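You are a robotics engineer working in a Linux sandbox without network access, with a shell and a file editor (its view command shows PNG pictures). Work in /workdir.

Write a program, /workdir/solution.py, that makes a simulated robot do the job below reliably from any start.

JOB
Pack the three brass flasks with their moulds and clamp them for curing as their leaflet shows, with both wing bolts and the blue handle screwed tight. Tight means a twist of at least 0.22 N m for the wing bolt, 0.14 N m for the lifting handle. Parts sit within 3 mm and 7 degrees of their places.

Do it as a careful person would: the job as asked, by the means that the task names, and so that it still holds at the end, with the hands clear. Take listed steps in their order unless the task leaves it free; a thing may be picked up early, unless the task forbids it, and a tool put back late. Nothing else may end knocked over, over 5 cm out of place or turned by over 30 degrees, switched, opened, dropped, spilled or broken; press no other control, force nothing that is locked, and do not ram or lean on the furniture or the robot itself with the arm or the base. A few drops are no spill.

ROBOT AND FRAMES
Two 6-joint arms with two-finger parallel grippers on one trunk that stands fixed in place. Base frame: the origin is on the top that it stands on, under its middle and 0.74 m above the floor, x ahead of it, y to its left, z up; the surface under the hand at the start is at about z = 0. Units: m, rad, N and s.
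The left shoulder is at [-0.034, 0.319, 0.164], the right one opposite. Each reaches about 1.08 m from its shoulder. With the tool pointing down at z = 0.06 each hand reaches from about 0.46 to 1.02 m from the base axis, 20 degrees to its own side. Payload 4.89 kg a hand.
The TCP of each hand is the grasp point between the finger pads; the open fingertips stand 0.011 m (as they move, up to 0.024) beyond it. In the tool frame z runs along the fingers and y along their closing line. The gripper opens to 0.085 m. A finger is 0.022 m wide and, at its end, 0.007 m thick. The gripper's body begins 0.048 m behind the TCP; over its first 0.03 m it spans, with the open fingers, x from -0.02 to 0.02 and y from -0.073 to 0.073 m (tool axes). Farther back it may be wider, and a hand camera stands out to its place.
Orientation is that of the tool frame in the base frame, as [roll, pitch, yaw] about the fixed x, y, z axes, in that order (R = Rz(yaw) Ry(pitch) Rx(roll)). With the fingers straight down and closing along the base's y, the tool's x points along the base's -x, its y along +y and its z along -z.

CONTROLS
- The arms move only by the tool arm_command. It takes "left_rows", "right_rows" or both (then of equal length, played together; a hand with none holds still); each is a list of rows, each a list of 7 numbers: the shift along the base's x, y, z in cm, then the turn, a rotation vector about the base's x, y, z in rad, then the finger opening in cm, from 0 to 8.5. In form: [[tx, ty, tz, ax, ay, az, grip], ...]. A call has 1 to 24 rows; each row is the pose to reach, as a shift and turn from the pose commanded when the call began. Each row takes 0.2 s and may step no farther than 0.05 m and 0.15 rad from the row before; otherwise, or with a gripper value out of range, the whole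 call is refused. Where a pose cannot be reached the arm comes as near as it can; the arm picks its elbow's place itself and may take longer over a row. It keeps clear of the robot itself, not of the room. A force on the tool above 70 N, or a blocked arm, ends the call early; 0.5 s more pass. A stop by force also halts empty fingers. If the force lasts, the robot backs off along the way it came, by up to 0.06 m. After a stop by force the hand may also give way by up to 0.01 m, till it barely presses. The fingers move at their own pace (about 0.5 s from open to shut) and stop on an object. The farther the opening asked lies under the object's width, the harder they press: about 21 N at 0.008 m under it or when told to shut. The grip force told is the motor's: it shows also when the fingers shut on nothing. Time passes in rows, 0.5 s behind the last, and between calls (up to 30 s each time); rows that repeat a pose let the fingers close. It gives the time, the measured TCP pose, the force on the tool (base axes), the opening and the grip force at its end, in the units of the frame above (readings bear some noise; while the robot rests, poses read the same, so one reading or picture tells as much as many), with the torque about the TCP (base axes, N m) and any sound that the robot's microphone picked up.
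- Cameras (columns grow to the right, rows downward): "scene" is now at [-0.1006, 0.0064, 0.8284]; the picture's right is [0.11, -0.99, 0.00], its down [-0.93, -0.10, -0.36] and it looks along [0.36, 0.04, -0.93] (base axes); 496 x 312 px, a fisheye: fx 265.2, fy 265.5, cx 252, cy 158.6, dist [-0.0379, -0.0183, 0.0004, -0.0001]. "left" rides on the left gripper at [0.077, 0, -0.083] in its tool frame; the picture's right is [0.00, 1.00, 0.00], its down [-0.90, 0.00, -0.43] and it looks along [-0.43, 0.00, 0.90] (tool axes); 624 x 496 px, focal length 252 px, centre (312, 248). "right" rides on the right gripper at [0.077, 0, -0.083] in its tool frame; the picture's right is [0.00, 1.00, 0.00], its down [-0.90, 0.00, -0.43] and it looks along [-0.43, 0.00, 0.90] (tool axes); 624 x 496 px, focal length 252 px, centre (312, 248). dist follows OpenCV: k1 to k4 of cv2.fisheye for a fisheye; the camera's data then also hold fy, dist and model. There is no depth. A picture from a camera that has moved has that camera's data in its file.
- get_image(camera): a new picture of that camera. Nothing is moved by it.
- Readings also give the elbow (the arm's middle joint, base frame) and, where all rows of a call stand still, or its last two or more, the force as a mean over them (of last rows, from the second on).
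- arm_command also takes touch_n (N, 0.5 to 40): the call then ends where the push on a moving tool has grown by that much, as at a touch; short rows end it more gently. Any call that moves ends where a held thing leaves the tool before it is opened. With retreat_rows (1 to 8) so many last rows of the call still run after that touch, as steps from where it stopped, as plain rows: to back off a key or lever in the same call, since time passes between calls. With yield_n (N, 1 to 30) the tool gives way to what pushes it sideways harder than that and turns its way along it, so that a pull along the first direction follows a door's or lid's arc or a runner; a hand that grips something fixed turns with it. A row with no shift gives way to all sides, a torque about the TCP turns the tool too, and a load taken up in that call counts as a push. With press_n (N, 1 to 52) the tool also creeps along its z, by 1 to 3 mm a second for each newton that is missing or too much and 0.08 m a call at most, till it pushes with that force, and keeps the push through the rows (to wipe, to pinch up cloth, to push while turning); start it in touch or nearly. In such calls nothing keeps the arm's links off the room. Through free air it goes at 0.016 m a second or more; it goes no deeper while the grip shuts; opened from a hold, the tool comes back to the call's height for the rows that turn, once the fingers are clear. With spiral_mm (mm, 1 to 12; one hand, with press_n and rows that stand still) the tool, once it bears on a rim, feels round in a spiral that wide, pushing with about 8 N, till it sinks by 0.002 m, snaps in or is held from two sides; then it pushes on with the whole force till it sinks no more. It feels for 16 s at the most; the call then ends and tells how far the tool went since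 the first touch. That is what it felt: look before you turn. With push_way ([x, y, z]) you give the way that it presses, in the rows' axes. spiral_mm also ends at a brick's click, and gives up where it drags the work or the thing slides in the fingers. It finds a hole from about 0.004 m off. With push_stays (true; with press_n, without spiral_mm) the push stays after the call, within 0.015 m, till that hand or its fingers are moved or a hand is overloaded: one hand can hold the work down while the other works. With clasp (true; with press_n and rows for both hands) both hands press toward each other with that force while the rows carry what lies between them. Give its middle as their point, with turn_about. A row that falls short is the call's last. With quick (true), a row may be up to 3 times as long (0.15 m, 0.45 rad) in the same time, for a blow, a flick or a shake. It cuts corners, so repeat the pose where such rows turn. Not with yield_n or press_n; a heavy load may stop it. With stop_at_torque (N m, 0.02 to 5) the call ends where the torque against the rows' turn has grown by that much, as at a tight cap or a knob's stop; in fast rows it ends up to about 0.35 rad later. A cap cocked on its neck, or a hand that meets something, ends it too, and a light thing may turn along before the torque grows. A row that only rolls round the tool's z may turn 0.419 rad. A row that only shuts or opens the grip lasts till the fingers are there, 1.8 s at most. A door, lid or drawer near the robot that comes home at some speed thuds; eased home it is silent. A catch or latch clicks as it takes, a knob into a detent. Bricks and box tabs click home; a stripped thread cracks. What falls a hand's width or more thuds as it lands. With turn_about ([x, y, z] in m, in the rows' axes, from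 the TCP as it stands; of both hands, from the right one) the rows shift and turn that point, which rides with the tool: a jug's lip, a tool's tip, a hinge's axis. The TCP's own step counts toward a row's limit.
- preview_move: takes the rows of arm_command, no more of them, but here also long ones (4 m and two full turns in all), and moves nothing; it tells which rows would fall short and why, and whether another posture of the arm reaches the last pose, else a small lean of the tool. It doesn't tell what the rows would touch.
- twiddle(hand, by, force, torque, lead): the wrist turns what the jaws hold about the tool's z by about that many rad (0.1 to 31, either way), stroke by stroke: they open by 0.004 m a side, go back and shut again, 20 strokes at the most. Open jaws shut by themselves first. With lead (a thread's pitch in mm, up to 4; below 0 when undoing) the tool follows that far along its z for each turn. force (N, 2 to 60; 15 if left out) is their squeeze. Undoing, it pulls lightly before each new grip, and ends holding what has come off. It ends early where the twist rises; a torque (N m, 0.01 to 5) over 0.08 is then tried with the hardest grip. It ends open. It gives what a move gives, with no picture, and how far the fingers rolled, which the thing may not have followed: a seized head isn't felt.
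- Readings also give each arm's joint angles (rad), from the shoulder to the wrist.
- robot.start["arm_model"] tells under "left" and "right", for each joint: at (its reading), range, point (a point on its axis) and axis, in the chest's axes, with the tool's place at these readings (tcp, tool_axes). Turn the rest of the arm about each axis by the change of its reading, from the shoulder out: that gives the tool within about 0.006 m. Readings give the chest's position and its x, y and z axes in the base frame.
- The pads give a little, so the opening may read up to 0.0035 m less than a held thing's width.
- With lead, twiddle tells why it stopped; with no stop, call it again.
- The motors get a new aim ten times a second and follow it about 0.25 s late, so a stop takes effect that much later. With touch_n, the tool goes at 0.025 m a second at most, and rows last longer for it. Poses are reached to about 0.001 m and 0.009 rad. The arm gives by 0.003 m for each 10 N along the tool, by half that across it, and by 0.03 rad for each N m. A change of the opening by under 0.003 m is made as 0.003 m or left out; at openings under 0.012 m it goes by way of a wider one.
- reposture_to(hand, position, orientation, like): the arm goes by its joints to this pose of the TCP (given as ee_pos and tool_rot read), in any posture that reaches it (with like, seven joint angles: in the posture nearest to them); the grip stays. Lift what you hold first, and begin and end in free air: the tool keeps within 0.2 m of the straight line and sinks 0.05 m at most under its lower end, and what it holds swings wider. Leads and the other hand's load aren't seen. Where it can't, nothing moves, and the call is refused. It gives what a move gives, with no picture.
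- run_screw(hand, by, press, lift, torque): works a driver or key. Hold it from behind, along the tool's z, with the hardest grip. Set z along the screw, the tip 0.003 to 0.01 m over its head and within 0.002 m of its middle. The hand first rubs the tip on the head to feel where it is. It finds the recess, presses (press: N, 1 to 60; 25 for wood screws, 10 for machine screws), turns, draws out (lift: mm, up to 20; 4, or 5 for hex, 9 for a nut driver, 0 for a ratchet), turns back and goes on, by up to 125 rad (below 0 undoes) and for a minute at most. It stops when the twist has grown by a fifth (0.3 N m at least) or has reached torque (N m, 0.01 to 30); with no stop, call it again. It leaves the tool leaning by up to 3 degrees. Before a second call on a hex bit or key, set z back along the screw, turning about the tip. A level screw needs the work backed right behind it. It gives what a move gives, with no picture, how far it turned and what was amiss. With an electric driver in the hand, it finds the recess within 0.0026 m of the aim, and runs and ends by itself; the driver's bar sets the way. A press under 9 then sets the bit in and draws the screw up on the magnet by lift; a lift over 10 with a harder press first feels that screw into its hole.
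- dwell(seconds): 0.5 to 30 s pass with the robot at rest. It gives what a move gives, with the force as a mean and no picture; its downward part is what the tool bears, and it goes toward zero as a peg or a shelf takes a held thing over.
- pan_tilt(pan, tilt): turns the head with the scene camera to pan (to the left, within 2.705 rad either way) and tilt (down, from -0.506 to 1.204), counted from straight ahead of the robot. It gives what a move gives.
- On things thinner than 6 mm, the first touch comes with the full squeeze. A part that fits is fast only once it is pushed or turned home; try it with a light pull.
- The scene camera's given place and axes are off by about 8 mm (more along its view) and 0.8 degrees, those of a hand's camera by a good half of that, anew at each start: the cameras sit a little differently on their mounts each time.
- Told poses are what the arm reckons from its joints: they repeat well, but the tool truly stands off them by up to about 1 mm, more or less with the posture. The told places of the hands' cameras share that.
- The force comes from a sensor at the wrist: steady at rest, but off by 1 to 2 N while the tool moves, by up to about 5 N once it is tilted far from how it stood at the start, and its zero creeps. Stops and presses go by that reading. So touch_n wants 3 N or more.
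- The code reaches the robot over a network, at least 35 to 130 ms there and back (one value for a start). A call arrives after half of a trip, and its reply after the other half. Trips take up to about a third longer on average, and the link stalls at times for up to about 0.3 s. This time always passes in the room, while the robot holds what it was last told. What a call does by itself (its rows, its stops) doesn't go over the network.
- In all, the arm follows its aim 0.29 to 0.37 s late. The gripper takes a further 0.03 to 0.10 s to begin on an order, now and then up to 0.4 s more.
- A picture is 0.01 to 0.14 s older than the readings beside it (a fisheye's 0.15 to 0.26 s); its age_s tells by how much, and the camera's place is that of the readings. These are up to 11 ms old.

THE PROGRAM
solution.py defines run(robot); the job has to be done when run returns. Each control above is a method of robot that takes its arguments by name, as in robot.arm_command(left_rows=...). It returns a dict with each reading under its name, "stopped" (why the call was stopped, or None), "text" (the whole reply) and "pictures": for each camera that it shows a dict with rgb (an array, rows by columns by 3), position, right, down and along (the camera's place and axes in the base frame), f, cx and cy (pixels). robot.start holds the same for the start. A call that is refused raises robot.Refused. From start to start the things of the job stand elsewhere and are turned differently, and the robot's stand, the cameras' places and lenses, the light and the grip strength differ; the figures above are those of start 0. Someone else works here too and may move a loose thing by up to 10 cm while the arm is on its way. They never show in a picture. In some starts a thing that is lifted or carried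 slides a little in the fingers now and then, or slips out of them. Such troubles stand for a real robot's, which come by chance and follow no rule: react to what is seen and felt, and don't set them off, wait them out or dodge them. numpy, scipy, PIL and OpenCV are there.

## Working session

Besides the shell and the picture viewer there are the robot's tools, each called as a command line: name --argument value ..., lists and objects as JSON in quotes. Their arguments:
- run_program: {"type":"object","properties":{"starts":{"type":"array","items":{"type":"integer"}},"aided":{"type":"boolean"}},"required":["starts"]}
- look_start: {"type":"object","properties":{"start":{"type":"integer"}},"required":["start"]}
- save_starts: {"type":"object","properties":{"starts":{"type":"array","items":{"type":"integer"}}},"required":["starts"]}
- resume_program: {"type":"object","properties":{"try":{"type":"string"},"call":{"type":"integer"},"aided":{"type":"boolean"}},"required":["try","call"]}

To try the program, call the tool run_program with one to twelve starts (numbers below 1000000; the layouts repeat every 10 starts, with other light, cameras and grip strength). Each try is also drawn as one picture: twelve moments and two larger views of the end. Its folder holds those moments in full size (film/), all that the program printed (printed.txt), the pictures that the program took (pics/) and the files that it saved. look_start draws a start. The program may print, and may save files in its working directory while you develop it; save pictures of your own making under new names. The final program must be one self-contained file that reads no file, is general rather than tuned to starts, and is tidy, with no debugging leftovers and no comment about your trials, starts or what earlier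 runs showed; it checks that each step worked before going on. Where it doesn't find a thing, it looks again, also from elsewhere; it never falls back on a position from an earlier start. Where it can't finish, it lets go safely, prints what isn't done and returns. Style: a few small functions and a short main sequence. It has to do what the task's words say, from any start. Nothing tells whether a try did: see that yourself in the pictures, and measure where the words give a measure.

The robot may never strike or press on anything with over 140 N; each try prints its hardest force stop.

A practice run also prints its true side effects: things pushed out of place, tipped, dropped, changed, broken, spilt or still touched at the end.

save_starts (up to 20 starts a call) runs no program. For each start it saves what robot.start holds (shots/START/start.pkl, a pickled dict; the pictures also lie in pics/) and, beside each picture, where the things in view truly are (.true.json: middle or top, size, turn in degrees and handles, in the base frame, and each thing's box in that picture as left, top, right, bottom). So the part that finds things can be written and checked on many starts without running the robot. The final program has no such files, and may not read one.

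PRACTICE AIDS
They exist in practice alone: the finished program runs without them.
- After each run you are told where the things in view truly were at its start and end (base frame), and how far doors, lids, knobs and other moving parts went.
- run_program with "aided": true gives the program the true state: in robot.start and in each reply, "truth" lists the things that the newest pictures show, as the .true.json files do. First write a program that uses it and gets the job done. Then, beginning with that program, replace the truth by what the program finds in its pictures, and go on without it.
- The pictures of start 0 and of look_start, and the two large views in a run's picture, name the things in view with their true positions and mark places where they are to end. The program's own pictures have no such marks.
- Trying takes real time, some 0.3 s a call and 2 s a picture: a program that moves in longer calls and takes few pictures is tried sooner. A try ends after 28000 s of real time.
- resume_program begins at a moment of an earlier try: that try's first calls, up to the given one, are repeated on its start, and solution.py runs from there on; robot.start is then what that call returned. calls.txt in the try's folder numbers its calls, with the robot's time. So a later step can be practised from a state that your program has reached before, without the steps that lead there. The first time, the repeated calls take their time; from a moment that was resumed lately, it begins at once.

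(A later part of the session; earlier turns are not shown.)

run_program --starts '[30,31,32,33,34,35,37,38,39]' --aided true

```text
start 30: the program ran to its end; ended at 325 s after 168 calls; force stops 0; side effects: fk bolt1 is still touched; picture: runs/032_start30/film.png
truly, at the start (base frame, m): flask clamp base middle [0.289, -0.143, 0.031], turned -95.0 degrees; lower flask half middle [0.129, -0.122, 0.015], turned -56.0 degrees; bridge mould middle [0.326, 0.129, 0.013], turned -81.0 degrees; upper flask half middle [0.178, -0.299, 0.009], turned -56.0 degrees; flask lid middle [0.228, -0.459, 0.006], turned -81.0 degrees; lower flask half middle [0.349, 0.005, 0.015], turned -83.0 degrees; bridge mould middle [0.407, 0.123, 0.013], turned -104.0 degrees; upper flask half middle [0.281, -0.317, 0.009], turned -99.0 degrees; flask lid middle [0.355, -0.468, 0.006], turned -68.0 degrees; lower flask half middle [0.419, -0.003, 0.015], turned -90.0 degrees; bridge mould middle [0.163, 0.111, 0.013], turned -114.0 degrees; upper flask half middle [0.495, -0.095, 0.009], turned -83.0 degrees; flask lid middle [0.457, -0.214, 0.006], turned -79.0 degrees; pressure plate middle [0.376, -0.156, 0.01], turned -96.0 degrees; clamp spring middle [0.478, 0.027, 0.013], turned -68.0 degrees; clamp spring middle [0.479, 0.126, 0.013], turned -75.0 degrees
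truly, at the end (base frame, m): flask clamp base middle [0.289, -0.143, 0.031], turned -95.0 degrees; lower flask half middle [0.159, -0.039, 0.015], turned -12.0 degrees; bridge mould middle [0.285, 0.032, 0.013], turned -121.0 degrees; upper flask half middle [0.182, -0.246, 0.009], turned -72.0 degrees; flask lid middle [0.228, -0.459, 0.006], turned -81.0 degrees; lower flask half middle [0.349, 0.005, 0.015], turned -83.0 degrees; bridge mould middle [0.407, 0.123, 0.013], turned -104.0 degrees; upper flask half middle [0.281, -0.317, 0.009], turned -99.0 degrees; flask lid middle [0.339, -0.344, 0.006], turned -67.0 degrees; lower flask half middle [0.419, -0.003, 0.015], turned -90.0 degrees; bridge mould middle [0.144, 0.023, 0.013], turned -54.0 degrees; upper flask half middle [0.495, -0.095, 0.009], turned -83.0 degrees; flask lid middle [0.457, -0.214, 0.006], turned -79.0 degrees; pressure plate middle [0.376, -0.156, 0.01], turned -96.0 degrees; clamp spring middle [0.476, 0.101, 0.01], turned 17.0 degrees; clamp spring middle [0.48, 0.13, 0.013], turned -79.0 degrees
Stopped: the left arm fell short. Not in place: pressure plate, handle, yellow mould, blue mould, pink mould, lower half, upper half, lid, lower half, upper half, lid, lower half, upper half, lid, spring, spring, wing bolt, wing bolt. In place but not tight: nothing.

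start 31: the program ran to its end; ended at 549 s after 303 calls; force stops 0; side effects: none; picture: runs/032_start31/film.png
truly, at the start (base frame, m): flask clamp base middle [0.268, -0.152, 0.031], turned -92.0 degrees; lower flask half middle [0.18, -0.043, 0.015], turned -93.0 degrees; bridge mould middle [0.329, 0.103, 0.013], turned -98.0 degrees; upper flask half middle [0.142, -0.266, 0.009], turned -108.0 degrees; flask lid middle [0.242, -0.438, 0.006], turned -111.0 degrees; lower flask half middle [0.266, -0.003, 0.015], turned -78.0 degrees; bridge mould middle [0.403, 0.129, 0.013], turned -107.0 degrees; upper flask half middle [0.347, -0.329, 0.009], turned -98.0 degrees; flask lid middle [0.367, -0.461, 0.006], turned -75.0 degrees; lower flask half middle [0.394, 0.005, 0.015], turned -86.0 degrees; bridge mould middle [0.164, 0.087, 0.013], turned -69.0 degrees; upper flask half middle [0.462, -0.081, 0.009], turned -89.0 degrees; flask lid middle [0.465, -0.217, 0.006], turned -77.0 degrees; pressure plate middle [0.364, -0.148, 0.01], turned -97.0 degrees; clamp spring middle [0.473, 0.013, 0.013], turned -81.0 degrees; clamp spring middle [0.494, 0.081, 0.013], turned -112.0 degrees
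truly, at the end (base frame, m): flask clamp base middle [0.268, -0.152, 0.031], turned -92.0 degrees; lower flask half middle [0.18, -0.043, 0.015], turned -92.0 degrees; bridge mould middle [0.329, 0.103, 0.013], turned -98.0 degrees; upper flask half middle [0.142, -0.266, 0.009], turned -108.0 degrees; flask lid middle [0.258, -0.353, 0.006], turned -90.0 degrees; lower flask half middle [0.234, -0.03, 0.015], turned -80.0 degrees; bridge mould middle [0.426, 0.132, 0.013], turned -134.0 degrees; upper flask half middle [0.383, -0.271, 0.009], turned -52.0 degrees; flask lid middle [0.314, -0.316, 0.006], turned -70.0 degrees; lower flask half middle [0.394, 0.011, 0.015], turned -84.0 degrees; bridge mould middle [0.179, 0.098, 0.019], turned -44.0 degrees; upper flask half middle [0.462, -0.081, 0.009], turned -89.0 degrees; flask lid middle [0.465, -0.217, 0.006], turned -77.0 degrees; pressure plate middle [0.387, -0.078, 0.025], turned -92.0 degrees; clamp spring middle [0.474, 0.019, 0.013], turned -90.0 degrees; clamp spring middle [0.454, -0.006, 0.01], turned 116.0 degrees
Done.

start 32: the program ran to its end; ended at 488 s after 267 calls; force stops 0; side effects: none; picture: runs/032_start32/film.png
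truly, at the start (base frame, m): flask clamp base middle [0.254, -0.151, 0.031], turned -108.0 degrees; lower flask half middle [0.24, 0.003, 0.015], turned -110.0 degrees; bridge mould middle [0.344, 0.12, 0.013], turned -96.0 degrees; upper flask half middle [0.251, -0.294, 0.009], turned -88.0 degrees; flask lid middle [0.141, -0.298, 0.006], turned -113.0 degrees; lower flask half middle [0.343, 0.007, 0.015], turned -92.0 degrees; bridge mould middle [0.408, 0.122, 0.013], turned -74.0 degrees; upper flask half middle [0.331, -0.321, 0.009], turned -102.0 degrees; flask lid middle [0.227, -0.454, 0.006], turned -119.0 degrees; lower flask half middle [0.408, -0.005, 0.015], turned -89.0 degrees; bridge mould middle [0.147, 0.037, 0.013], turned -100.0 degrees; upper flask half middle [0.477, -0.086, 0.009], turned -91.0 degrees; flask lid middle [0.472, -0.234, 0.006], turned -92.0 degrees; pressure plate middle [0.41, -0.198, 0.01], turned -89.0 degrees; clamp spring middle [0.413, -0.088, 0.013], turned -83.0 degrees; clamp spring middle [0.483, 0.072, 0.013], turned -71.0 degrees
truly, at the end (base frame, m): flask clamp base middle [0.254, -0.15, 0.031], turned -107.0 degrees; lower flask half middle [0.264, -0.036, 0.02], turned -75.0 degrees; upper flask half middle [0.264, -0.314, 0.009], turned -71.0 degrees; flask lid middle [0.141, -0.298, 0.006], turned -113.0 degrees; lower flask half middle [0.343, 0.007, 0.015], turned -93.0 degrees; bridge mould middle [0.335, 0.009, 0.028], turned -62.0 degrees; upper flask half middle [0.331, -0.321, 0.009], turned -102.0 degrees; flask lid middle [0.205, -0.368, 0.006], turned -160.0 degrees; lower flask half middle [0.408, -0.005, 0.015], turned -89.0 degrees; bridge mould middle [0.147, 0.037, 0.013], turned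 -100.0 degrees; upper flask half middle [0.477, -0.086, 0.009], turned -91.0 degrees; flask lid middle [0.403, -0.22, 0.006], turned -59.0 degrees; pressure plate middle [0.35, -0.173, 0.01], turned -119.0 degrees; clamp spring middle [0.413, -0.088, 0.013], turned -83.0 degrees; clamp spring middle [0.481, -0.019, 0.01], turned -25.0 degrees; wing bolt middle [0.47, -0.348, 0.081], turned 9.0 degrees
Done.

start 33: the program ran to its end; ended at 487 s after 269 calls; force stops 0; side effects: none; picture: runs/032_start33/film.png
truly, at the start (base frame, m): flask clamp base middle [0.286, -0.16, 0.031], turned -92.0 degrees; lower flask half middle [0.192, -0.033, 0.015], turned -111.0 degrees; bridge mould middle [0.341, 0.121, 0.013], turned -77.0 degrees; upper flask half middle [0.129, -0.171, 0.009], turned -87.0 degrees; flask lid middle [0.229, -0.435, 0.006], turned -83.0 degrees; lower flask half middle [0.276, -0.011, 0.015], turned -83.0 degrees; bridge mould middle [0.409, 0.107, 0.013], turned -101.0 degrees; upper flask half middle [0.367, -0.319, 0.009], turned -57.0 degrees; flask lid middle [0.33, -0.446, 0.006], turned -75.0 degrees; lower flask half middle [0.389, 0.003, 0.015], turned -93.0 degrees; bridge mould middle [0.237, 0.145, 0.013], turned -74.0 degrees; upper flask half middle [0.487, -0.098, 0.009], turned -90.0 degrees; flask lid middle [0.486, -0.222, 0.006], turned -91.0 degrees; pressure plate middle [0.409, -0.171, 0.01], turned -87.0 degrees; clamp spring middle [0.454, -0.014, 0.013], turned -90.0 degrees; clamp spring middle [0.453, 0.03, 0.013], turned -82.0 degrees
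truly, at the end (base frame, m): flask clamp base middle [0.287, -0.16, 0.031], turned -93.0 degrees; lower flask half middle [0.247, -0.094, 0.014], turned -135.0 degrees; upper flask half middle [0.129, -0.171, 0.009], turned -87.0 degrees; flask lid middle [0.229, -0.435, 0.006], turned -83.0 degrees; lower flask half middle [0.276, -0.01, 0.015], turned -81.0 degrees; bridge mould middle [0.466, 0.126, 0.013], turned -36.0 degrees; upper flask half middle [0.354, -0.271, 0.009], turned -126.0 degrees; flask lid middle [0.329, -0.448, 0.006], turned -73.0 degrees; lower flask half middle [0.389, 0.003, 0.015], turned -92.0 degrees; bridge mould middle [0.237, 0.145, 0.013], turned -74.0 degrees; upper flask half middle [0.487, -0.098, 0.009], turned -90.0 degrees; flask lid middle [0.415, -0.238, 0.014], turned -57.0 degrees; pressure plate middle [0.4, -0.16, 0.01], turned -55.0 degrees; clamp spring middle [0.454, -0.014, 0.013], turned -90.0 degrees; clamp spring middle [0.395, -0.071, 0.01], turned -3.0 degrees; wing bolt middle [0.396, -0.335, 0.008], turned -51.0 degrees
Done.

start 34: the program ran to its end; ended at 421 s after 244 calls; force stops 0; side effects: none; picture: runs/032_start34/film.png
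truly, at the start (base frame, m): flask clamp base middle [0.258, -0.157, 0.031], turned -91.0 degrees; lower flask half middle [0.161, -0.101, 0.015], turned -90.0 degrees; bridge mould middle [0.439, 0.028, 0.013], turned -80.0 degrees; upper flask half middle [0.185, -0.312, 0.009], turned -84.0 degrees; flask lid middle [0.261, -0.456, 0.006], turned -97.0 degrees; lower flask half middle [0.253, 0.006, 0.015], turned -88.0 degrees; bridge mould middle [0.409, 0.109, 0.013], turned -89.0 degrees; upper flask half middle [0.334, -0.312, 0.009], turned -91.0 degrees; flask lid middle [0.345, -0.451, 0.006], turned -92.0 degrees; lower flask half middle [0.365, 0.004, 0.015], turned -99.0 degrees; bridge mould middle [0.168, 0.08, 0.013], turned -96.0 degrees; upper flask half middle [0.46, -0.119, 0.009], turned -88.0 degrees; flask lid middle [0.483, -0.229, 0.006], turned -90.0 degrees; pressure plate middle [0.384, -0.153, 0.01], turned -96.0 degrees; clamp spring middle [0.446, -0.035, 0.013], turned -92.0 degrees; clamp spring middle [0.462, 0.133, 0.013], turned -78.0 degrees
truly, at the end (base frame, m): flask clamp base middle [0.258, -0.16, 0.031], turned -91.0 degrees; lower flask half middle [0.161, -0.101, 0.015], turned -90.0 degrees; bridge mould middle [0.427, -0.038, 0.013], turned -45.0 degrees; upper flask half middle [0.178, -0.285, 0.009], turned -64.0 degrees; flask lid middle [0.261, -0.456, 0.006], turned -97.0 degrees; lower flask half middle [0.243, -0.021, 0.015], turned -117.0 degrees; upper flask half middle [0.335, -0.312, 0.009], turned -91.0 degrees; flask lid middle [0.308, -0.373, 0.006], turned -48.0 degrees; lower flask half middle [0.365, 0.004, 0.015], turned -100.0 degrees; bridge mould middle [0.168, 0.08, 0.013], turned -96.0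 degrees; upper flask half middle [0.46, -0.119, 0.009], turned -88.0 degrees; flask lid middle [0.483, -0.229, 0.006], turned -90.0 degrees; pressure plate middle [0.384, -0.154, 0.01], turned -97.0 degrees; clamp spring middle [0.313, -0.136, 0.01], turned -35.0 degrees; clamp spring middle [0.462, 0.133, 0.013], turned -78.0 degrees; wing bolt middle [0.414, -0.368, 0.081], turned 58.0 degrees
Stopped: the left arm fell short. Not in place: pressure plate, handle, yellow mould, blue mould, pink mould, lower half, upper half, lid, lower half, upper half, lid, lower half, upper half, lid, spring, spring, wing bolt, wing bolt. In place but not tight: nothing.

start 35: the program ran to its end; ended at 490 s after 285 calls; force stops 0; side effects: none; picture: runs/032_start35/film.png
truly, at the start (base frame, m): flask clamp base middle [0.265, -0.161, 0.031], turned -86.0 degrees; lower flask half middle [0.207, -0.016, 0.015], turned -77.0 degrees; bridge mould middle [0.313, 0.092, 0.013], turned -88.0 degrees; upper flask half middle [0.23, -0.306, 0.009], turned -92.0 degrees; flask lid middle [0.136, -0.303, 0.006], turned -98.0 degrees; lower flask half middle [0.32, -0.007, 0.015], turned -90.0 degrees; bridge mould middle [0.388, 0.135, 0.013], turned -91.0 degrees; upper flask half middle [0.319, -0.31, 0.009], turned -104.0 degrees; flask lid middle [0.295, -0.427, 0.006], turned -57.0 degrees; lower flask half middle [0.393, 0.005, 0.015], turned -99.0 degrees; bridge mould middle [0.127, -0.008, 0.013], turned -118.0 degrees; upper flask half middle [0.466, -0.072, 0.009], turned -86.0 degrees; flask lid middle [0.457, -0.212, 0.006], turned -98.0 degrees; pressure plate middle [0.361, -0.15, 0.01], turned -74.0 degrees; clamp spring middle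 [0.472, 0.028, 0.013], turned -88.0 degrees; clamp spring middle [0.467, 0.128, 0.013], turned -101.0 degrees
truly, at the end (base frame, m): flask clamp base middle [0.265, -0.161, 0.031], turned -87.0 degrees; lower flask half middle [0.207, -0.015, 0.015], turned -76.0 degrees; bridge mould middle [0.313, 0.092, 0.013], turned -88.0 degrees; upper flask half middle [0.228, -0.306, 0.009], turned -93.0 degrees; flask lid middle [0.136, -0.303, 0.006], turned -98.0 degrees; lower flask half middle [0.319, -0.006, 0.015], turned -90.0 degrees; bridge mould middle [0.352, 0.03, 0.021], turned -82.0 degrees; upper flask half middle [0.319, -0.31, 0.009], turned -103.0 degrees; flask lid middle [0.271, -0.361, 0.016], turned -79.0 degrees; lower flask half middle [0.393, 0.005, 0.015], turned -99.0 degrees; bridge mould middle [0.23, -0.08, 0.019], turned -165.0 degrees; upper flask half middle [0.449, -0.086, 0.009], turned -39.0 degrees; flask lid middle [0.364, -0.194, 0.006], turned -104.0 degrees; pressure plate middle [0.333, -0.124, 0.012], turned -102.0 degrees; clamp spring middle [0.397, 0.151, 0.01], turned -73.0 degrees; clamp spring middle [0.467, 0.128, 0.013], turned -101.0 degrees
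Done.

start 37: the program ran to its end; ended at 450 s after 258 calls; force stops 0; side effects: none; picture: runs/032_start37/film.png
truly, at the start (base frame, m): flask clamp base middle [0.297, -0.155, 0.031], turned -77.0 degrees; lower flask half middle [0.118, -0.056, 0.015], turned -64.0 degrees; bridge mould middle [0.364, 0.131, 0.013], turned -87.0 degrees; upper flask half middle [0.175, -0.325, 0.009], turned -119.0 degrees; flask lid middle [0.209, -0.465, 0.006], turned -109.0 degrees; lower flask half middle [0.327, 0.001, 0.015], turned -113.0 degrees; bridge mould middle [0.433, 0.114, 0.013], turned -95.0 degrees; upper flask half middle [0.307, -0.313, 0.009], turned -84.0 degrees; flask lid middle [0.317, -0.428, 0.006], turned -108.0 degrees; lower flask half middle [0.415, -0.004, 0.015], turned -88.0 degrees; bridge mould middle [0.206, 0.126, 0.013], turned -73.0 degrees; upper flask half middle [0.475, -0.109, 0.009], turned -89.0 degrees; flask lid middle [0.465, -0.226, 0.006], turned -93.0 degrees; pressure plate middle [0.398, -0.194, 0.01], turned -95.0 degrees; clamp spring middle [0.48, -0.018, 0.013], turned -124.0 degrees; clamp spring middle [0.479, 0.035, 0.013], turned -86.0 degrees
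truly, at the end (base frame, m): flask clamp base middle [0.297, -0.155, 0.031], turned -77.0 degrees; lower flask half middle [0.118, -0.056, 0.015], turned -64.0 degrees; bridge mould middle [0.364, 0.132, 0.013], turned -87.0 degrees; upper flask half middle [0.26, -0.205, 0.02], turned -122.0 degrees; flask lid middle [0.209, -0.465, 0.006], turned -109.0 degrees; lower flask half middle [0.355, -0.033, 0.015], turned -84.0 degrees; bridge mould middle [0.373, 0.088, 0.019], turned 10.0 degrees; upper flask half middle [0.307, -0.313, 0.009], turned -84.0 degrees; flask lid middle [0.317, -0.428, 0.006], turned -108.0 degrees; lower flask half middle [0.415, -0.004, 0.015], turned -88.0 degrees; bridge mould middle [0.218, 0.014, 0.013], turned -114.0 degrees; upper flask half middle [0.475, -0.109, 0.009], turned -89.0 degrees; flask lid middle [0.384, -0.196, 0.02], turned -92.0 degrees; pressure plate middle [0.396, -0.194, 0.01], turned -98.0 degrees; clamp spring middle [0.511, -0.138, 0.01], turned -23.0 degrees; clamp spring middle [0.479, 0.035, 0.013], turned -86.0 degrees
Done.

start 38: the program ran to its end; ended at 449 s after 252 calls; force stops 0; side effects: none; picture: runs/032_start38/film.png
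truly, at the start (base frame, m): flask clamp base middle [0.312, -0.159, 0.031], turned -91.0 degrees; lower flask half middle [0.142, -0.046, 0.015], turned -100.0 degrees; bridge mould middle [0.419, 0.046, 0.013], turned -84.0 degrees; upper flask half middle [0.191, -0.273, 0.009], turned -60.0 degrees; flask lid middle [0.266, -0.429, 0.006], turned -92.0 degrees; lower flask half middle [0.22, -0.022, 0.015], turned -99.0 degrees; bridge mould middle [0.41, 0.134, 0.013], turned -77.0 degrees; upper flask half middle [0.325, -0.297, 0.009], turned -86.0 degrees; flask lid middle [0.405, -0.405, 0.006], turned -98.0 degrees; lower flask half middle [0.396, -0.05, 0.015], turned -89.0 degrees; bridge mould middle [0.22, 0.085, 0.013], turned -68.0 degrees; upper flask half middle [0.472, -0.063, 0.009], turned -87.0 degrees; flask lid middle [0.48, -0.214, 0.006], turned -82.0 degrees; pressure plate middle [0.4, -0.188, 0.01], turned -96.0 degrees; clamp spring middle [0.501, 0.013, 0.013], turned -79.0 degrees; clamp spring middle [0.488, 0.099, 0.013], turned -100.0 degrees
truly, at the end (base frame, m): flask clamp base middle [0.312, -0.159, 0.031], turned -91.0 degrees; lower flask half middle [0.087, -0.116, 0.015], turned -98.0 degrees; bridge mould middle [0.422, 0.046, 0.013], turned -83.0 degrees; upper flask half middle [0.191, -0.273, 0.009], turned -60.0 degrees; flask lid middle [0.277, -0.291, 0.012], turned -100.0 degrees; lower flask half middle [0.22, -0.022, 0.015], turned -99.0 degrees; bridge mould middle [0.267, 0.095, 0.013], turned -112.0 degrees; upper flask half middle [0.327, -0.298, 0.009], turned -87.0 degrees; flask lid middle [0.405, -0.405, 0.006], turned -98.0 degrees; lower flask half middle [0.396, -0.045, 0.015], turned -86.0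 degrees; bridge mould middle [0.219, 0.085, 0.013], turned -68.0 degrees; upper flask half middle [0.472, -0.063, 0.009], turned -87.0 degrees; flask lid middle [0.495, -0.202, 0.006], turned -129.0 degrees; pressure plate middle [0.378, -0.168, 0.01], turned -101.0 degrees; clamp spring middle [0.444, 0.151, 0.01], turned -155.0 degrees; clamp spring middle [0.488, 0.099, 0.013], turned -100.0 degrees
Done.

start 39: the program ran to its end; ended at 383 s after 211 calls; force stops 0; side effects: none; picture: runs/032_start39/film.png
truly, at the start (base frame, m): flask clamp base middle [0.263, -0.154, 0.031], turned -100.0 degrees; lower flask half middle [0.142, -0.019, 0.015], turned -98.0 degrees; bridge mould middle [0.311, 0.116, 0.013], turned -80.0 degrees; upper flask half middle [0.198, -0.314, 0.009], turned -103.0 degrees; flask lid middle [0.216, -0.447, 0.006], turned -114.0 degrees; lower flask half middle [0.278, 0.0, 0.015], turned -77.0 degrees; bridge mould middle [0.42, 0.116, 0.013], turned -102.0 degrees; upper flask half middle [0.309, -0.311, 0.009], turned -91.0 degrees; flask lid middle [0.313, -0.44, 0.006], turned -99.0 degrees; lower flask half middle [0.383, 0.0, 0.015], turned -78.0 degrees; bridge mould middle [0.184, 0.111, 0.013], turned -57.0 degrees; upper flask half middle [0.471, -0.157, 0.009], turned -96.0 degrees; flask lid middle [0.491, -0.278, 0.006], turned -87.0 degrees; pressure plate middle [0.4, -0.143, 0.01], turned -84.0 degrees; clamp spring middle [0.511, -0.065, 0.013], turned -83.0 degrees; clamp spring middle [0.453, -0.031, 0.013], turned -62.0 degrees
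truly, at the end (base frame, m): flask clamp base middle [0.262, -0.154, 0.031], turned -100.0 degrees; lower flask half middle [0.142, -0.019, 0.015], turned -98.0 degrees; upper flask half middle [0.197, -0.314, 0.009], turned -104.0 degrees; flask lid middle [0.244, -0.365, 0.006], turned -81.0 degrees; lower flask half middle [0.278, 0.0, 0.015], turned -77.0 degrees; bridge mould middle [0.42, 0.116, 0.013], turned -102.0 degrees; upper flask half middle [0.309, -0.311, 0.009], turned -91.0 degrees; flask lid middle [0.312, -0.441, 0.006], turned -97.0 degrees; lower flask half middle [0.361, -0.005, 0.015], turned -92.0 degrees; upper flask half middle [0.475, -0.157, 0.009], turned -93.0 degrees; flask lid middle [0.491, -0.278, 0.006], turned -87.0 degrees; pressure plate middle [0.405, -0.141, 0.01], turned -82.0 degrees; clamp spring middle [0.511, -0.065, 0.013], turned -83.0 degrees; clamp spring middle [0.441, -0.143, 0.01], turned -1.0 degrees; wing bolt middle [0.4, -0.37, 0.081], turned 37.0 degrees; wing bolt middle [0.371, -0.355, 0.008], turned -9.0 degrees
Done.
```

```bash
cd /workdir/dev; wc -l p*.py hooks.py x2.py; cat p1_geometry.py p2_shapes.py
```

```text
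  157 p1_geometry.py
  124 p2_shapes.py
  257 p3_vision.py
  249 p4_motion.py
  119 p5_survey.py
  553 p6_job.py
   18 probe_body.py
  102 hooks.py
   39 x2.py
 1618 total
"""Packs three dental flasks and clamps them, as the FLASK CLAMP leaflet shows.

Parts are found and measured by fitting edge models to the hand cameras' pictures; the same
models serve to plan grasps and paths. Poses are 4 x 4 matrices in the base frame, in metres.
"""
import collections
import contextlib
import copy
import functools
import itertools

import cv2
import numpy as np
from scipy.spatial.distance import cdist
from scipy.spatial.transform import Rotation

MM = 0.001
DEG = np.pi / 180
UP = np.array([0.0, 0.0, 1.0])


class Failed(Exception):
    """A step did not work."""


class NoWay(Failed):
    """The arm cannot get there safely."""


# ---------------------------------------------------------------- geometry

def shift(x=0.0, y=0.0, z=0.0):
    pose = np.eye(4)
    pose[:3, 3] = x, y, z
    return pose


def turn(axis, angle):
    i, j = {"x": (1, 2), "y": (2, 0), "z": (0, 1)}[axis]
    pose = np.eye(4)
    pose[i, i] = pose[j, j] = np.cos(angle)
    pose[j, i], pose[i, j] = np.sin(angle), -np.sin(angle)
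    return pose


def twist(step):
    """The pose of a six-vector: a shift and a rotation vector."""
    pose = shift(*step[:3])
    pose[:3, :3] = Rotation.from_rotvec(step[3:6]).as_matrix()
    return pose


def moved(pose, step):
    """The pose shifted, and turned about its own origin, along the base's axes."""
    return shift(*pose[:3, 3]) @ twist(step) @ shift(*-pose[:3, 3]) @ pose


def offset(start, end):
    """The six-vector that moves one pose to another."""
    return np.r_[end[:3, 3] - start[:3, 3], Rotation.from_matrix(end[:3, :3] @ start[:3, :3].T).as_rotvec()]


def apply(pose, points):
    return points @ pose[:3, :3].T + pose[:3, 3]


def carried(pose, spheres):
    return np.c_[apply(pose, spheres[:, :3]), spheres[:, 3]]


def grown(spheres, margin):
    return spheres + [0, 0, 0, margin]


def heading(pose):
    return np.arctan2(pose[1, 0], pose[0, 0])


def unit(vectors):
    return vectors / np.maximum(norm(vectors, axis=-1, keepdims=True), 1e-12)


def pointing_down(yaw, tilt=0.0):
    """Tool axes with the camera on the side of yaw and the fingertips tilted away from it."""
    return turn("z", yaw) @ turn("y", tilt) @ turn("x", np.pi)


norm, inv = np.linalg.norm, np.linalg.inv


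# ---------------------------------------------------------------- the arms

SHOULDER = np.array([0.06, -0.42, 0.164])
UPPER_ARM, FOREARM, SIDE_OFFSET, WRIST, TOOL = 0.425, 0.392, 0.134, 0.1, 0.242
TOOL_AT_ZERO = np.array([[-1.0, 0, 0, 0], [0, 0, 1, TOOL], [0, 1, 0, 0], [0, 0, 0, 1]])
MIRROR = {"right": np.eye(4), "left": np.diag([1.0, -1, 1, 1])}
JOINT_LOW = np.array([-2.0, -1.5, 0.25, -1.0, 0.5, -2.98])
JOINT_HIGH = np.array([2.0, 1.85, 2.8, 4.6, 2.64, 2.98])


def forward(side, joints):
    """The tool's pose, and spheres (x, y, z, radius) round the arm's links."""
    shoulder = MIRROR[side] @ shift(*SHOULDER) @ turn("z", joints[0]) @ turn("y", joints[1])
    elbow = shoulder @ shift(z=UPPER_ARM) @ turn("y", joints[2])
    wrist = elbow @ shift(z=FOREARM) @ turn("y", -joints[3])
    tool = wrist @ shift(WRIST, SIDE_OFFSET) @ turn("x", -joints[4]) @ turn("y", joints[5]) @ TOOL_AT_ZERO
    return tool @ MIRROR[side], np.vstack([carried(*link) for link in zip((shoulder, elbow, wrist), LINKS)])


def inverse(side, pose):
    """The joint angles for a pose of the tool, elbow up; None where it is out of reach."""
    centre = shift(*-SHOULDER) @ MIRROR[side] @ pose @ MIRROR[side] @ inv(TOOL_AT_ZERO)
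    radius = norm(centre[:2, 3])
    if radius < SIDE_OFFSET + 0.02:
        return None
    pan = np.arctan2(centre[1, 3], centre[0, 3]) - np.arcsin(SIDE_OFFSET / radius)
    local = turn("z", -pan) @ centre
    pitch = np.arctan2(-local[0, 1], -local[2, 1])
    out, up = local[0, 3] - WRIST * np.cos(pitch), local[2, 3] + WRIST * np.sin(pitch)
    cosine = (out ** 2 + up ** 2 - UPPER_ARM ** 2 - FOREARM ** 2) / (2 * UPPER_ARM * FOREARM)
    bend = np.arccos(np.clip(cosine, -1, 1))
    lift = np.arctan2(out, up) - np.arctan2(FOREARM * np.sin(bend), UPPER_ARM + FOREARM * cosine)
    joints = np.array([pan, lift, bend, lift + bend - pitch, np.arccos(np.clip(local[1, 1], -1, 1)),
                       np.arctan2(-local[1, 0], local[1, 2])])
    return joints if (joints > JOINT_LOW).all() and (joints < JOINT_HIGH).all() else None


def beads(start, end, count):
    """Spheres in a row, from and to (x, y, z, radius) in mm."""
    return np.linspace(start, end, count) * MM


LINKS = [np.vstack([beads((0, 40, 0, 62), (0, 150, 0, 62), 4), beads((0, 138, 50, 50), (0, 138, 400, 50), 8)]),
         np.vstack([beads((0, 10, 0, 60), (0, 150, 0, 60), 4), beads((0, 7, 50, 42), (0, 7, 390, 42), 9)]),
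         np.vstack([beads((0, -15, 0, 42), (0, 130, 0, 42), 5), beads((-20, 134, 0, 42), (110, 134, 0, 42), 5)])]


def fingertip(opening):
    """How far the fingertips stand beyond the TCP."""
    return np.sqrt(0.0575 ** 2 - (opening / 2 - 0.0056) ** 2) - 0.033


@functools.lru_cache
def hand_spheres(opening):
    """Spheres round the fingers, their links, the gripper's body and the camera, in the tool frame."""
    gap, tip = opening / 2 / MM, fingertip(opening) / MM
    knuckle, elbow = (gap + 25, tip - 51), (55 + min(gap, 25) * 0.3, -60 - gap * 0.55)
    rows = [beads((0, 0, -118, 40), (0, 0, -260, 42), 7), beads((0, -22, -72, 21), (0, 22, -72, 21), 3),
            beads((81, -5, -97, 22), (81, 5, -97, 22), 2), beads((45, 0, -118, 9), (62, 0, -110, 9), 2),
            beads((-42, 0, -92, 19), (-42, 0, -110, 19), 2)]
    for s in (-1, 1):
        rows += [beads((x, s * (gap + 3.5), tip - 3, 3.5), (x, s * (gap + 3.5), tip - 36, 3.5), 6) for x in (-8, 0, 8)]
        for x in (-1, 1):
            rows += [beads((7 * x, s * (gap + 9), tip - 12, 4.5), (9 * x, s * (gap + 10), tip - 44, 6), 5),
                     beads((11 * x, s * knuckle[0], knuckle[1], 8), (11 * x, s * elbow[0], elbow[1], 8), 5),
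                     beads((12 * x, s * (gap + 7), tip - 50, 8), (12 * x, s * 13, -78, 8), 4)]
    return np.vstack(rows)


# ---------------------------------------------------------------- the parts, in mm

def rounded(a, b, r):
    angles = np.concatenate([np.linspace(k, k + 1, 5) for k in range(4)]) * np.pi / 2
    corners = np.repeat([[1, 1], [-1, 1], [-1, -1], [1, -1]], 5, axis=0) * [a - r, b - r]
    return corners + r * np.c_[np.cos(angles), np.sin(angles)]


def circle(r, x=0.0, count=20):
    angles = np.arange(count) * 2 * np.pi / count
    return np.c_[x + r * np.cos(angles), r * np.sin(angles)]


def prism(outline, low, high=None, axes=(0, 1, 2)):
    """The two end faces of an extruded outline; with one height, the rim of a hole or a pocket."""
    return np.array([np.c_[outline, np.full(len(outline), z)][:, axes] for z in (low, high) if z is not None]) * MM


def planes_of(faces):
    """Twenty side planes and two end planes (normal, -distance) of a convex prism."""
    low, high = faces
    axis = unit(high[0] - low[0])
    sides = unit(np.cross(np.roll(low, -1, axis=0) - low, axis))
    sides *= np.sign(((low - low.mean(0)) * sides).sum())
    pick = np.arange(20) % len(low)
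    normals, corners = np.vstack([sides[pick], -axis, axis]), np.vstack([low[pick], low[0], high[0]])
    return np.c_[normals, -(normals * corners).sum(1)]


def edges_of(faces):
    """Rows of: point, tangent, the normals of the two faces that meet there, 1 if it shows only as an outline."""
    first, ahead = faces[0], np.roll(faces, -1, axis=1)
    if len(faces) == 1:
        lines = [(first, ahead[0], UP, UP, 0)]
    else:
        normals = planes_of(faces)[:, :3]
        sides = normals[:len(first)]
        lines = [(first, ahead[0], sides, normals[20], 0), (faces[1], ahead[1], sides, normals[21], 0),
                 (first, faces[1], sides, np.roll(sides, 1, axis=0), 1)]
    rows = []
    for *vectors, smooth in lines:
        for start, end, one, other in zip(*np.broadcast_arrays(*vectors)):
            count = max(1, round(norm(end - start) / 0.0025))
            rows += [np.r_[start + (k + 0.5) / count * (end - start), unit(end - start), one, other, smooth]
                     for k in range(count)]
    return np.array(rows)


class Kind:
    """A sort of part: its shape and colour, its width between the jaws and how low the fingertips may go.

    A coil has lines all over it, so only its red outline is matched.
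    """

    def __init__(self, name, colour, prisms, width=0.0, tip=0.0, hollow=False, is_round=False, is_coil=False):
        self.name, self.colour, self.hollow, self.is_round = name, np.array(colour), hollow, is_round
        self.width, self.tip, self.is_coil = width * MM, tip * MM, is_coil
        self.solids = np.array([planes_of(faces) for faces in prisms if len(faces) == 2])
        self.edges = np.vstack([edges_of(faces) for faces in prisms])
        self.edges[:, 12] += is_coil
        self.points = self.edges[:, :3]


class Thing:
    def __init__(self, kind, pose):
        self.kind, self.pose = kind, pose

    @property
    def solids(self):
        return self.kind.solids @ inv(self.pose)

    @property
    def points(self):
        return apply(self.pose, self.kind.points)

    @property
    def place(self):
        return self.pose[:3, 3]


def as_one(things):
    """Several things as one rigid kind, whose frame is the base frame."""
    kind, edges = copy.copy(things[0].kind), []
    for thing in things:
        vectors = thing.kind.edges[:, 3:12].reshape(-1, 3) @ thing.pose[:3, :3].T
        edges.append(np.c_[thing.points, vectors.reshape(-1, 9), thing.kind.edges[:, 12]])
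    kind.solids, kind.edges = np.vstack([thing.solids for thing in things]), np.vstack(edges)
    kind.points = kind.edges[:, :3]
    return kind


OCTAGON = np.array([(45.8, -8.1), (45.8, 8.1), (27.8, 23.9), (-27.8, 23.9),
                    (-45.8, 8.1), (-45.8, -8.1), (-27.8, -23.9), (27.8, -23.9)])
POCKET = rounded(25.3, 15.2, 8.9)
WING = np.array([(-8.2, 132), (8.2, 132), (21.8, 145), (21.8, 152), (19.6, 154.2), (-19.6, 154.2), (-21.8, 152), (-21.8, 145)])
POSTS, RACK_HOLES, PINS = (-60, 60), (-52.2, 52.2), (-38.5, 38.5)
BRASS, STEEL = (-0.25, 0.8, -0.17), (0.0, 0.0, 0.0)

BASE = Kind("base", STEEL, [prism(rounded(73.8, 35.9, 11.7), 0, 14), prism(POCKET, 14)]
            + [prism(circle(9, x), 14, 62.4) for x in POSTS] + [prism(circle(6.6, x), 62.4) for x in POSTS])
LOWER = Kind("lower half", BRASS, [prism(OCTAGON, 3.1, 18.8), prism(rounded(30.8, 20.7, 13.2), 18.8)]
             + [prism(circle(2.4, x, 8), 18.8, 29.3) for x in PINS], width=48, tip=5)
UPPER = Kind("upper half", BRASS, [prism(OCTAGON, 0, 17.9), prism(rounded(29.9, 19.9, 12.5), 17.9)]
             + [prism(circle(2.8, x, 8), 17.9) for x in PINS], width=48, tip=3, hollow=True)
LID = Kind("lid", BRASS, [prism(OCTAGON, 3.8, 12.1), prism(POCKET, 12.1)], width=48, tip=4.2)
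FLASK = (LOWER, UPPER, LID)
MOULD = [prism(rounded(29.65, 19.5, 12.6), 2, 18.7), prism(rounded(28.15, 18, 11.1), 20.7)]
MOULDS = [Kind(f"{name} mould", colour, MOULD, width=38.5, tip=13)
          for name, colour in (("yellow", (0.0, 0.95, -0.28)), ("blue", (0.0, -0.39, 0.08)), ("pink", (0.15, 0.44, 0.16)))]
PLATE = Kind("pressure plate", (-0.8, 0.0, 0.0), [prism(rounded(74.5, 18.8, 10.7), 3.2, 14.1), prism(circle(4.4, 0, 12), 14.1)]
             + [prism(circle(5.9, x, 12), 14.1, 20) for x in POSTS] + [prism(circle(4.5, x, 12), 20) for x in POSTS],
             width=38, tip=4.5)
SPRING = Kind("spring", (-0.4, 1.0, 0.45), [prism(circle(10.3), 2.8, 25)], width=20, tip=9, is_round=True, is_coil=True)
HANDLE = Kind("handle", (-0.4, -1.1, 0.0), [prism(circle(17.2), 41.3, 58), prism(circle(5, 0, 12), 11.5, 41.3),
                                            prism(circle(8.3), 7.5, 9.1), prism(circle(3.8, 0, 12), 0, 7.5)],
              width=34, tip=42, is_round=True)
ROD = [prism(circle(3.8, 0, 12), 0, 130)]
HEAD = [prism(WING, -2.9, 2.9, axes=(2, 0, 1)), prism(circle(6, 0, 12), 132, 145.5), prism(circle(10.7), 130, 132)]
BOLT = Kind("wing bolt", STEEL, HEAD + ROD, width=44, tip=142)
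BOLT_HEAD, BOLT_SHAFT = Kind("bolt's head", STEEL, HEAD), Kind("bolt's shaft", STEEL, ROD)
RACK = Kind("rack", STEEL, [prism(rounded(70.1, 22.2, 4.3), 0, 33.6)]
            + [prism(circle(4.3, x, 12), 33.6) for x in (0, *RACK_HOLES)])
```

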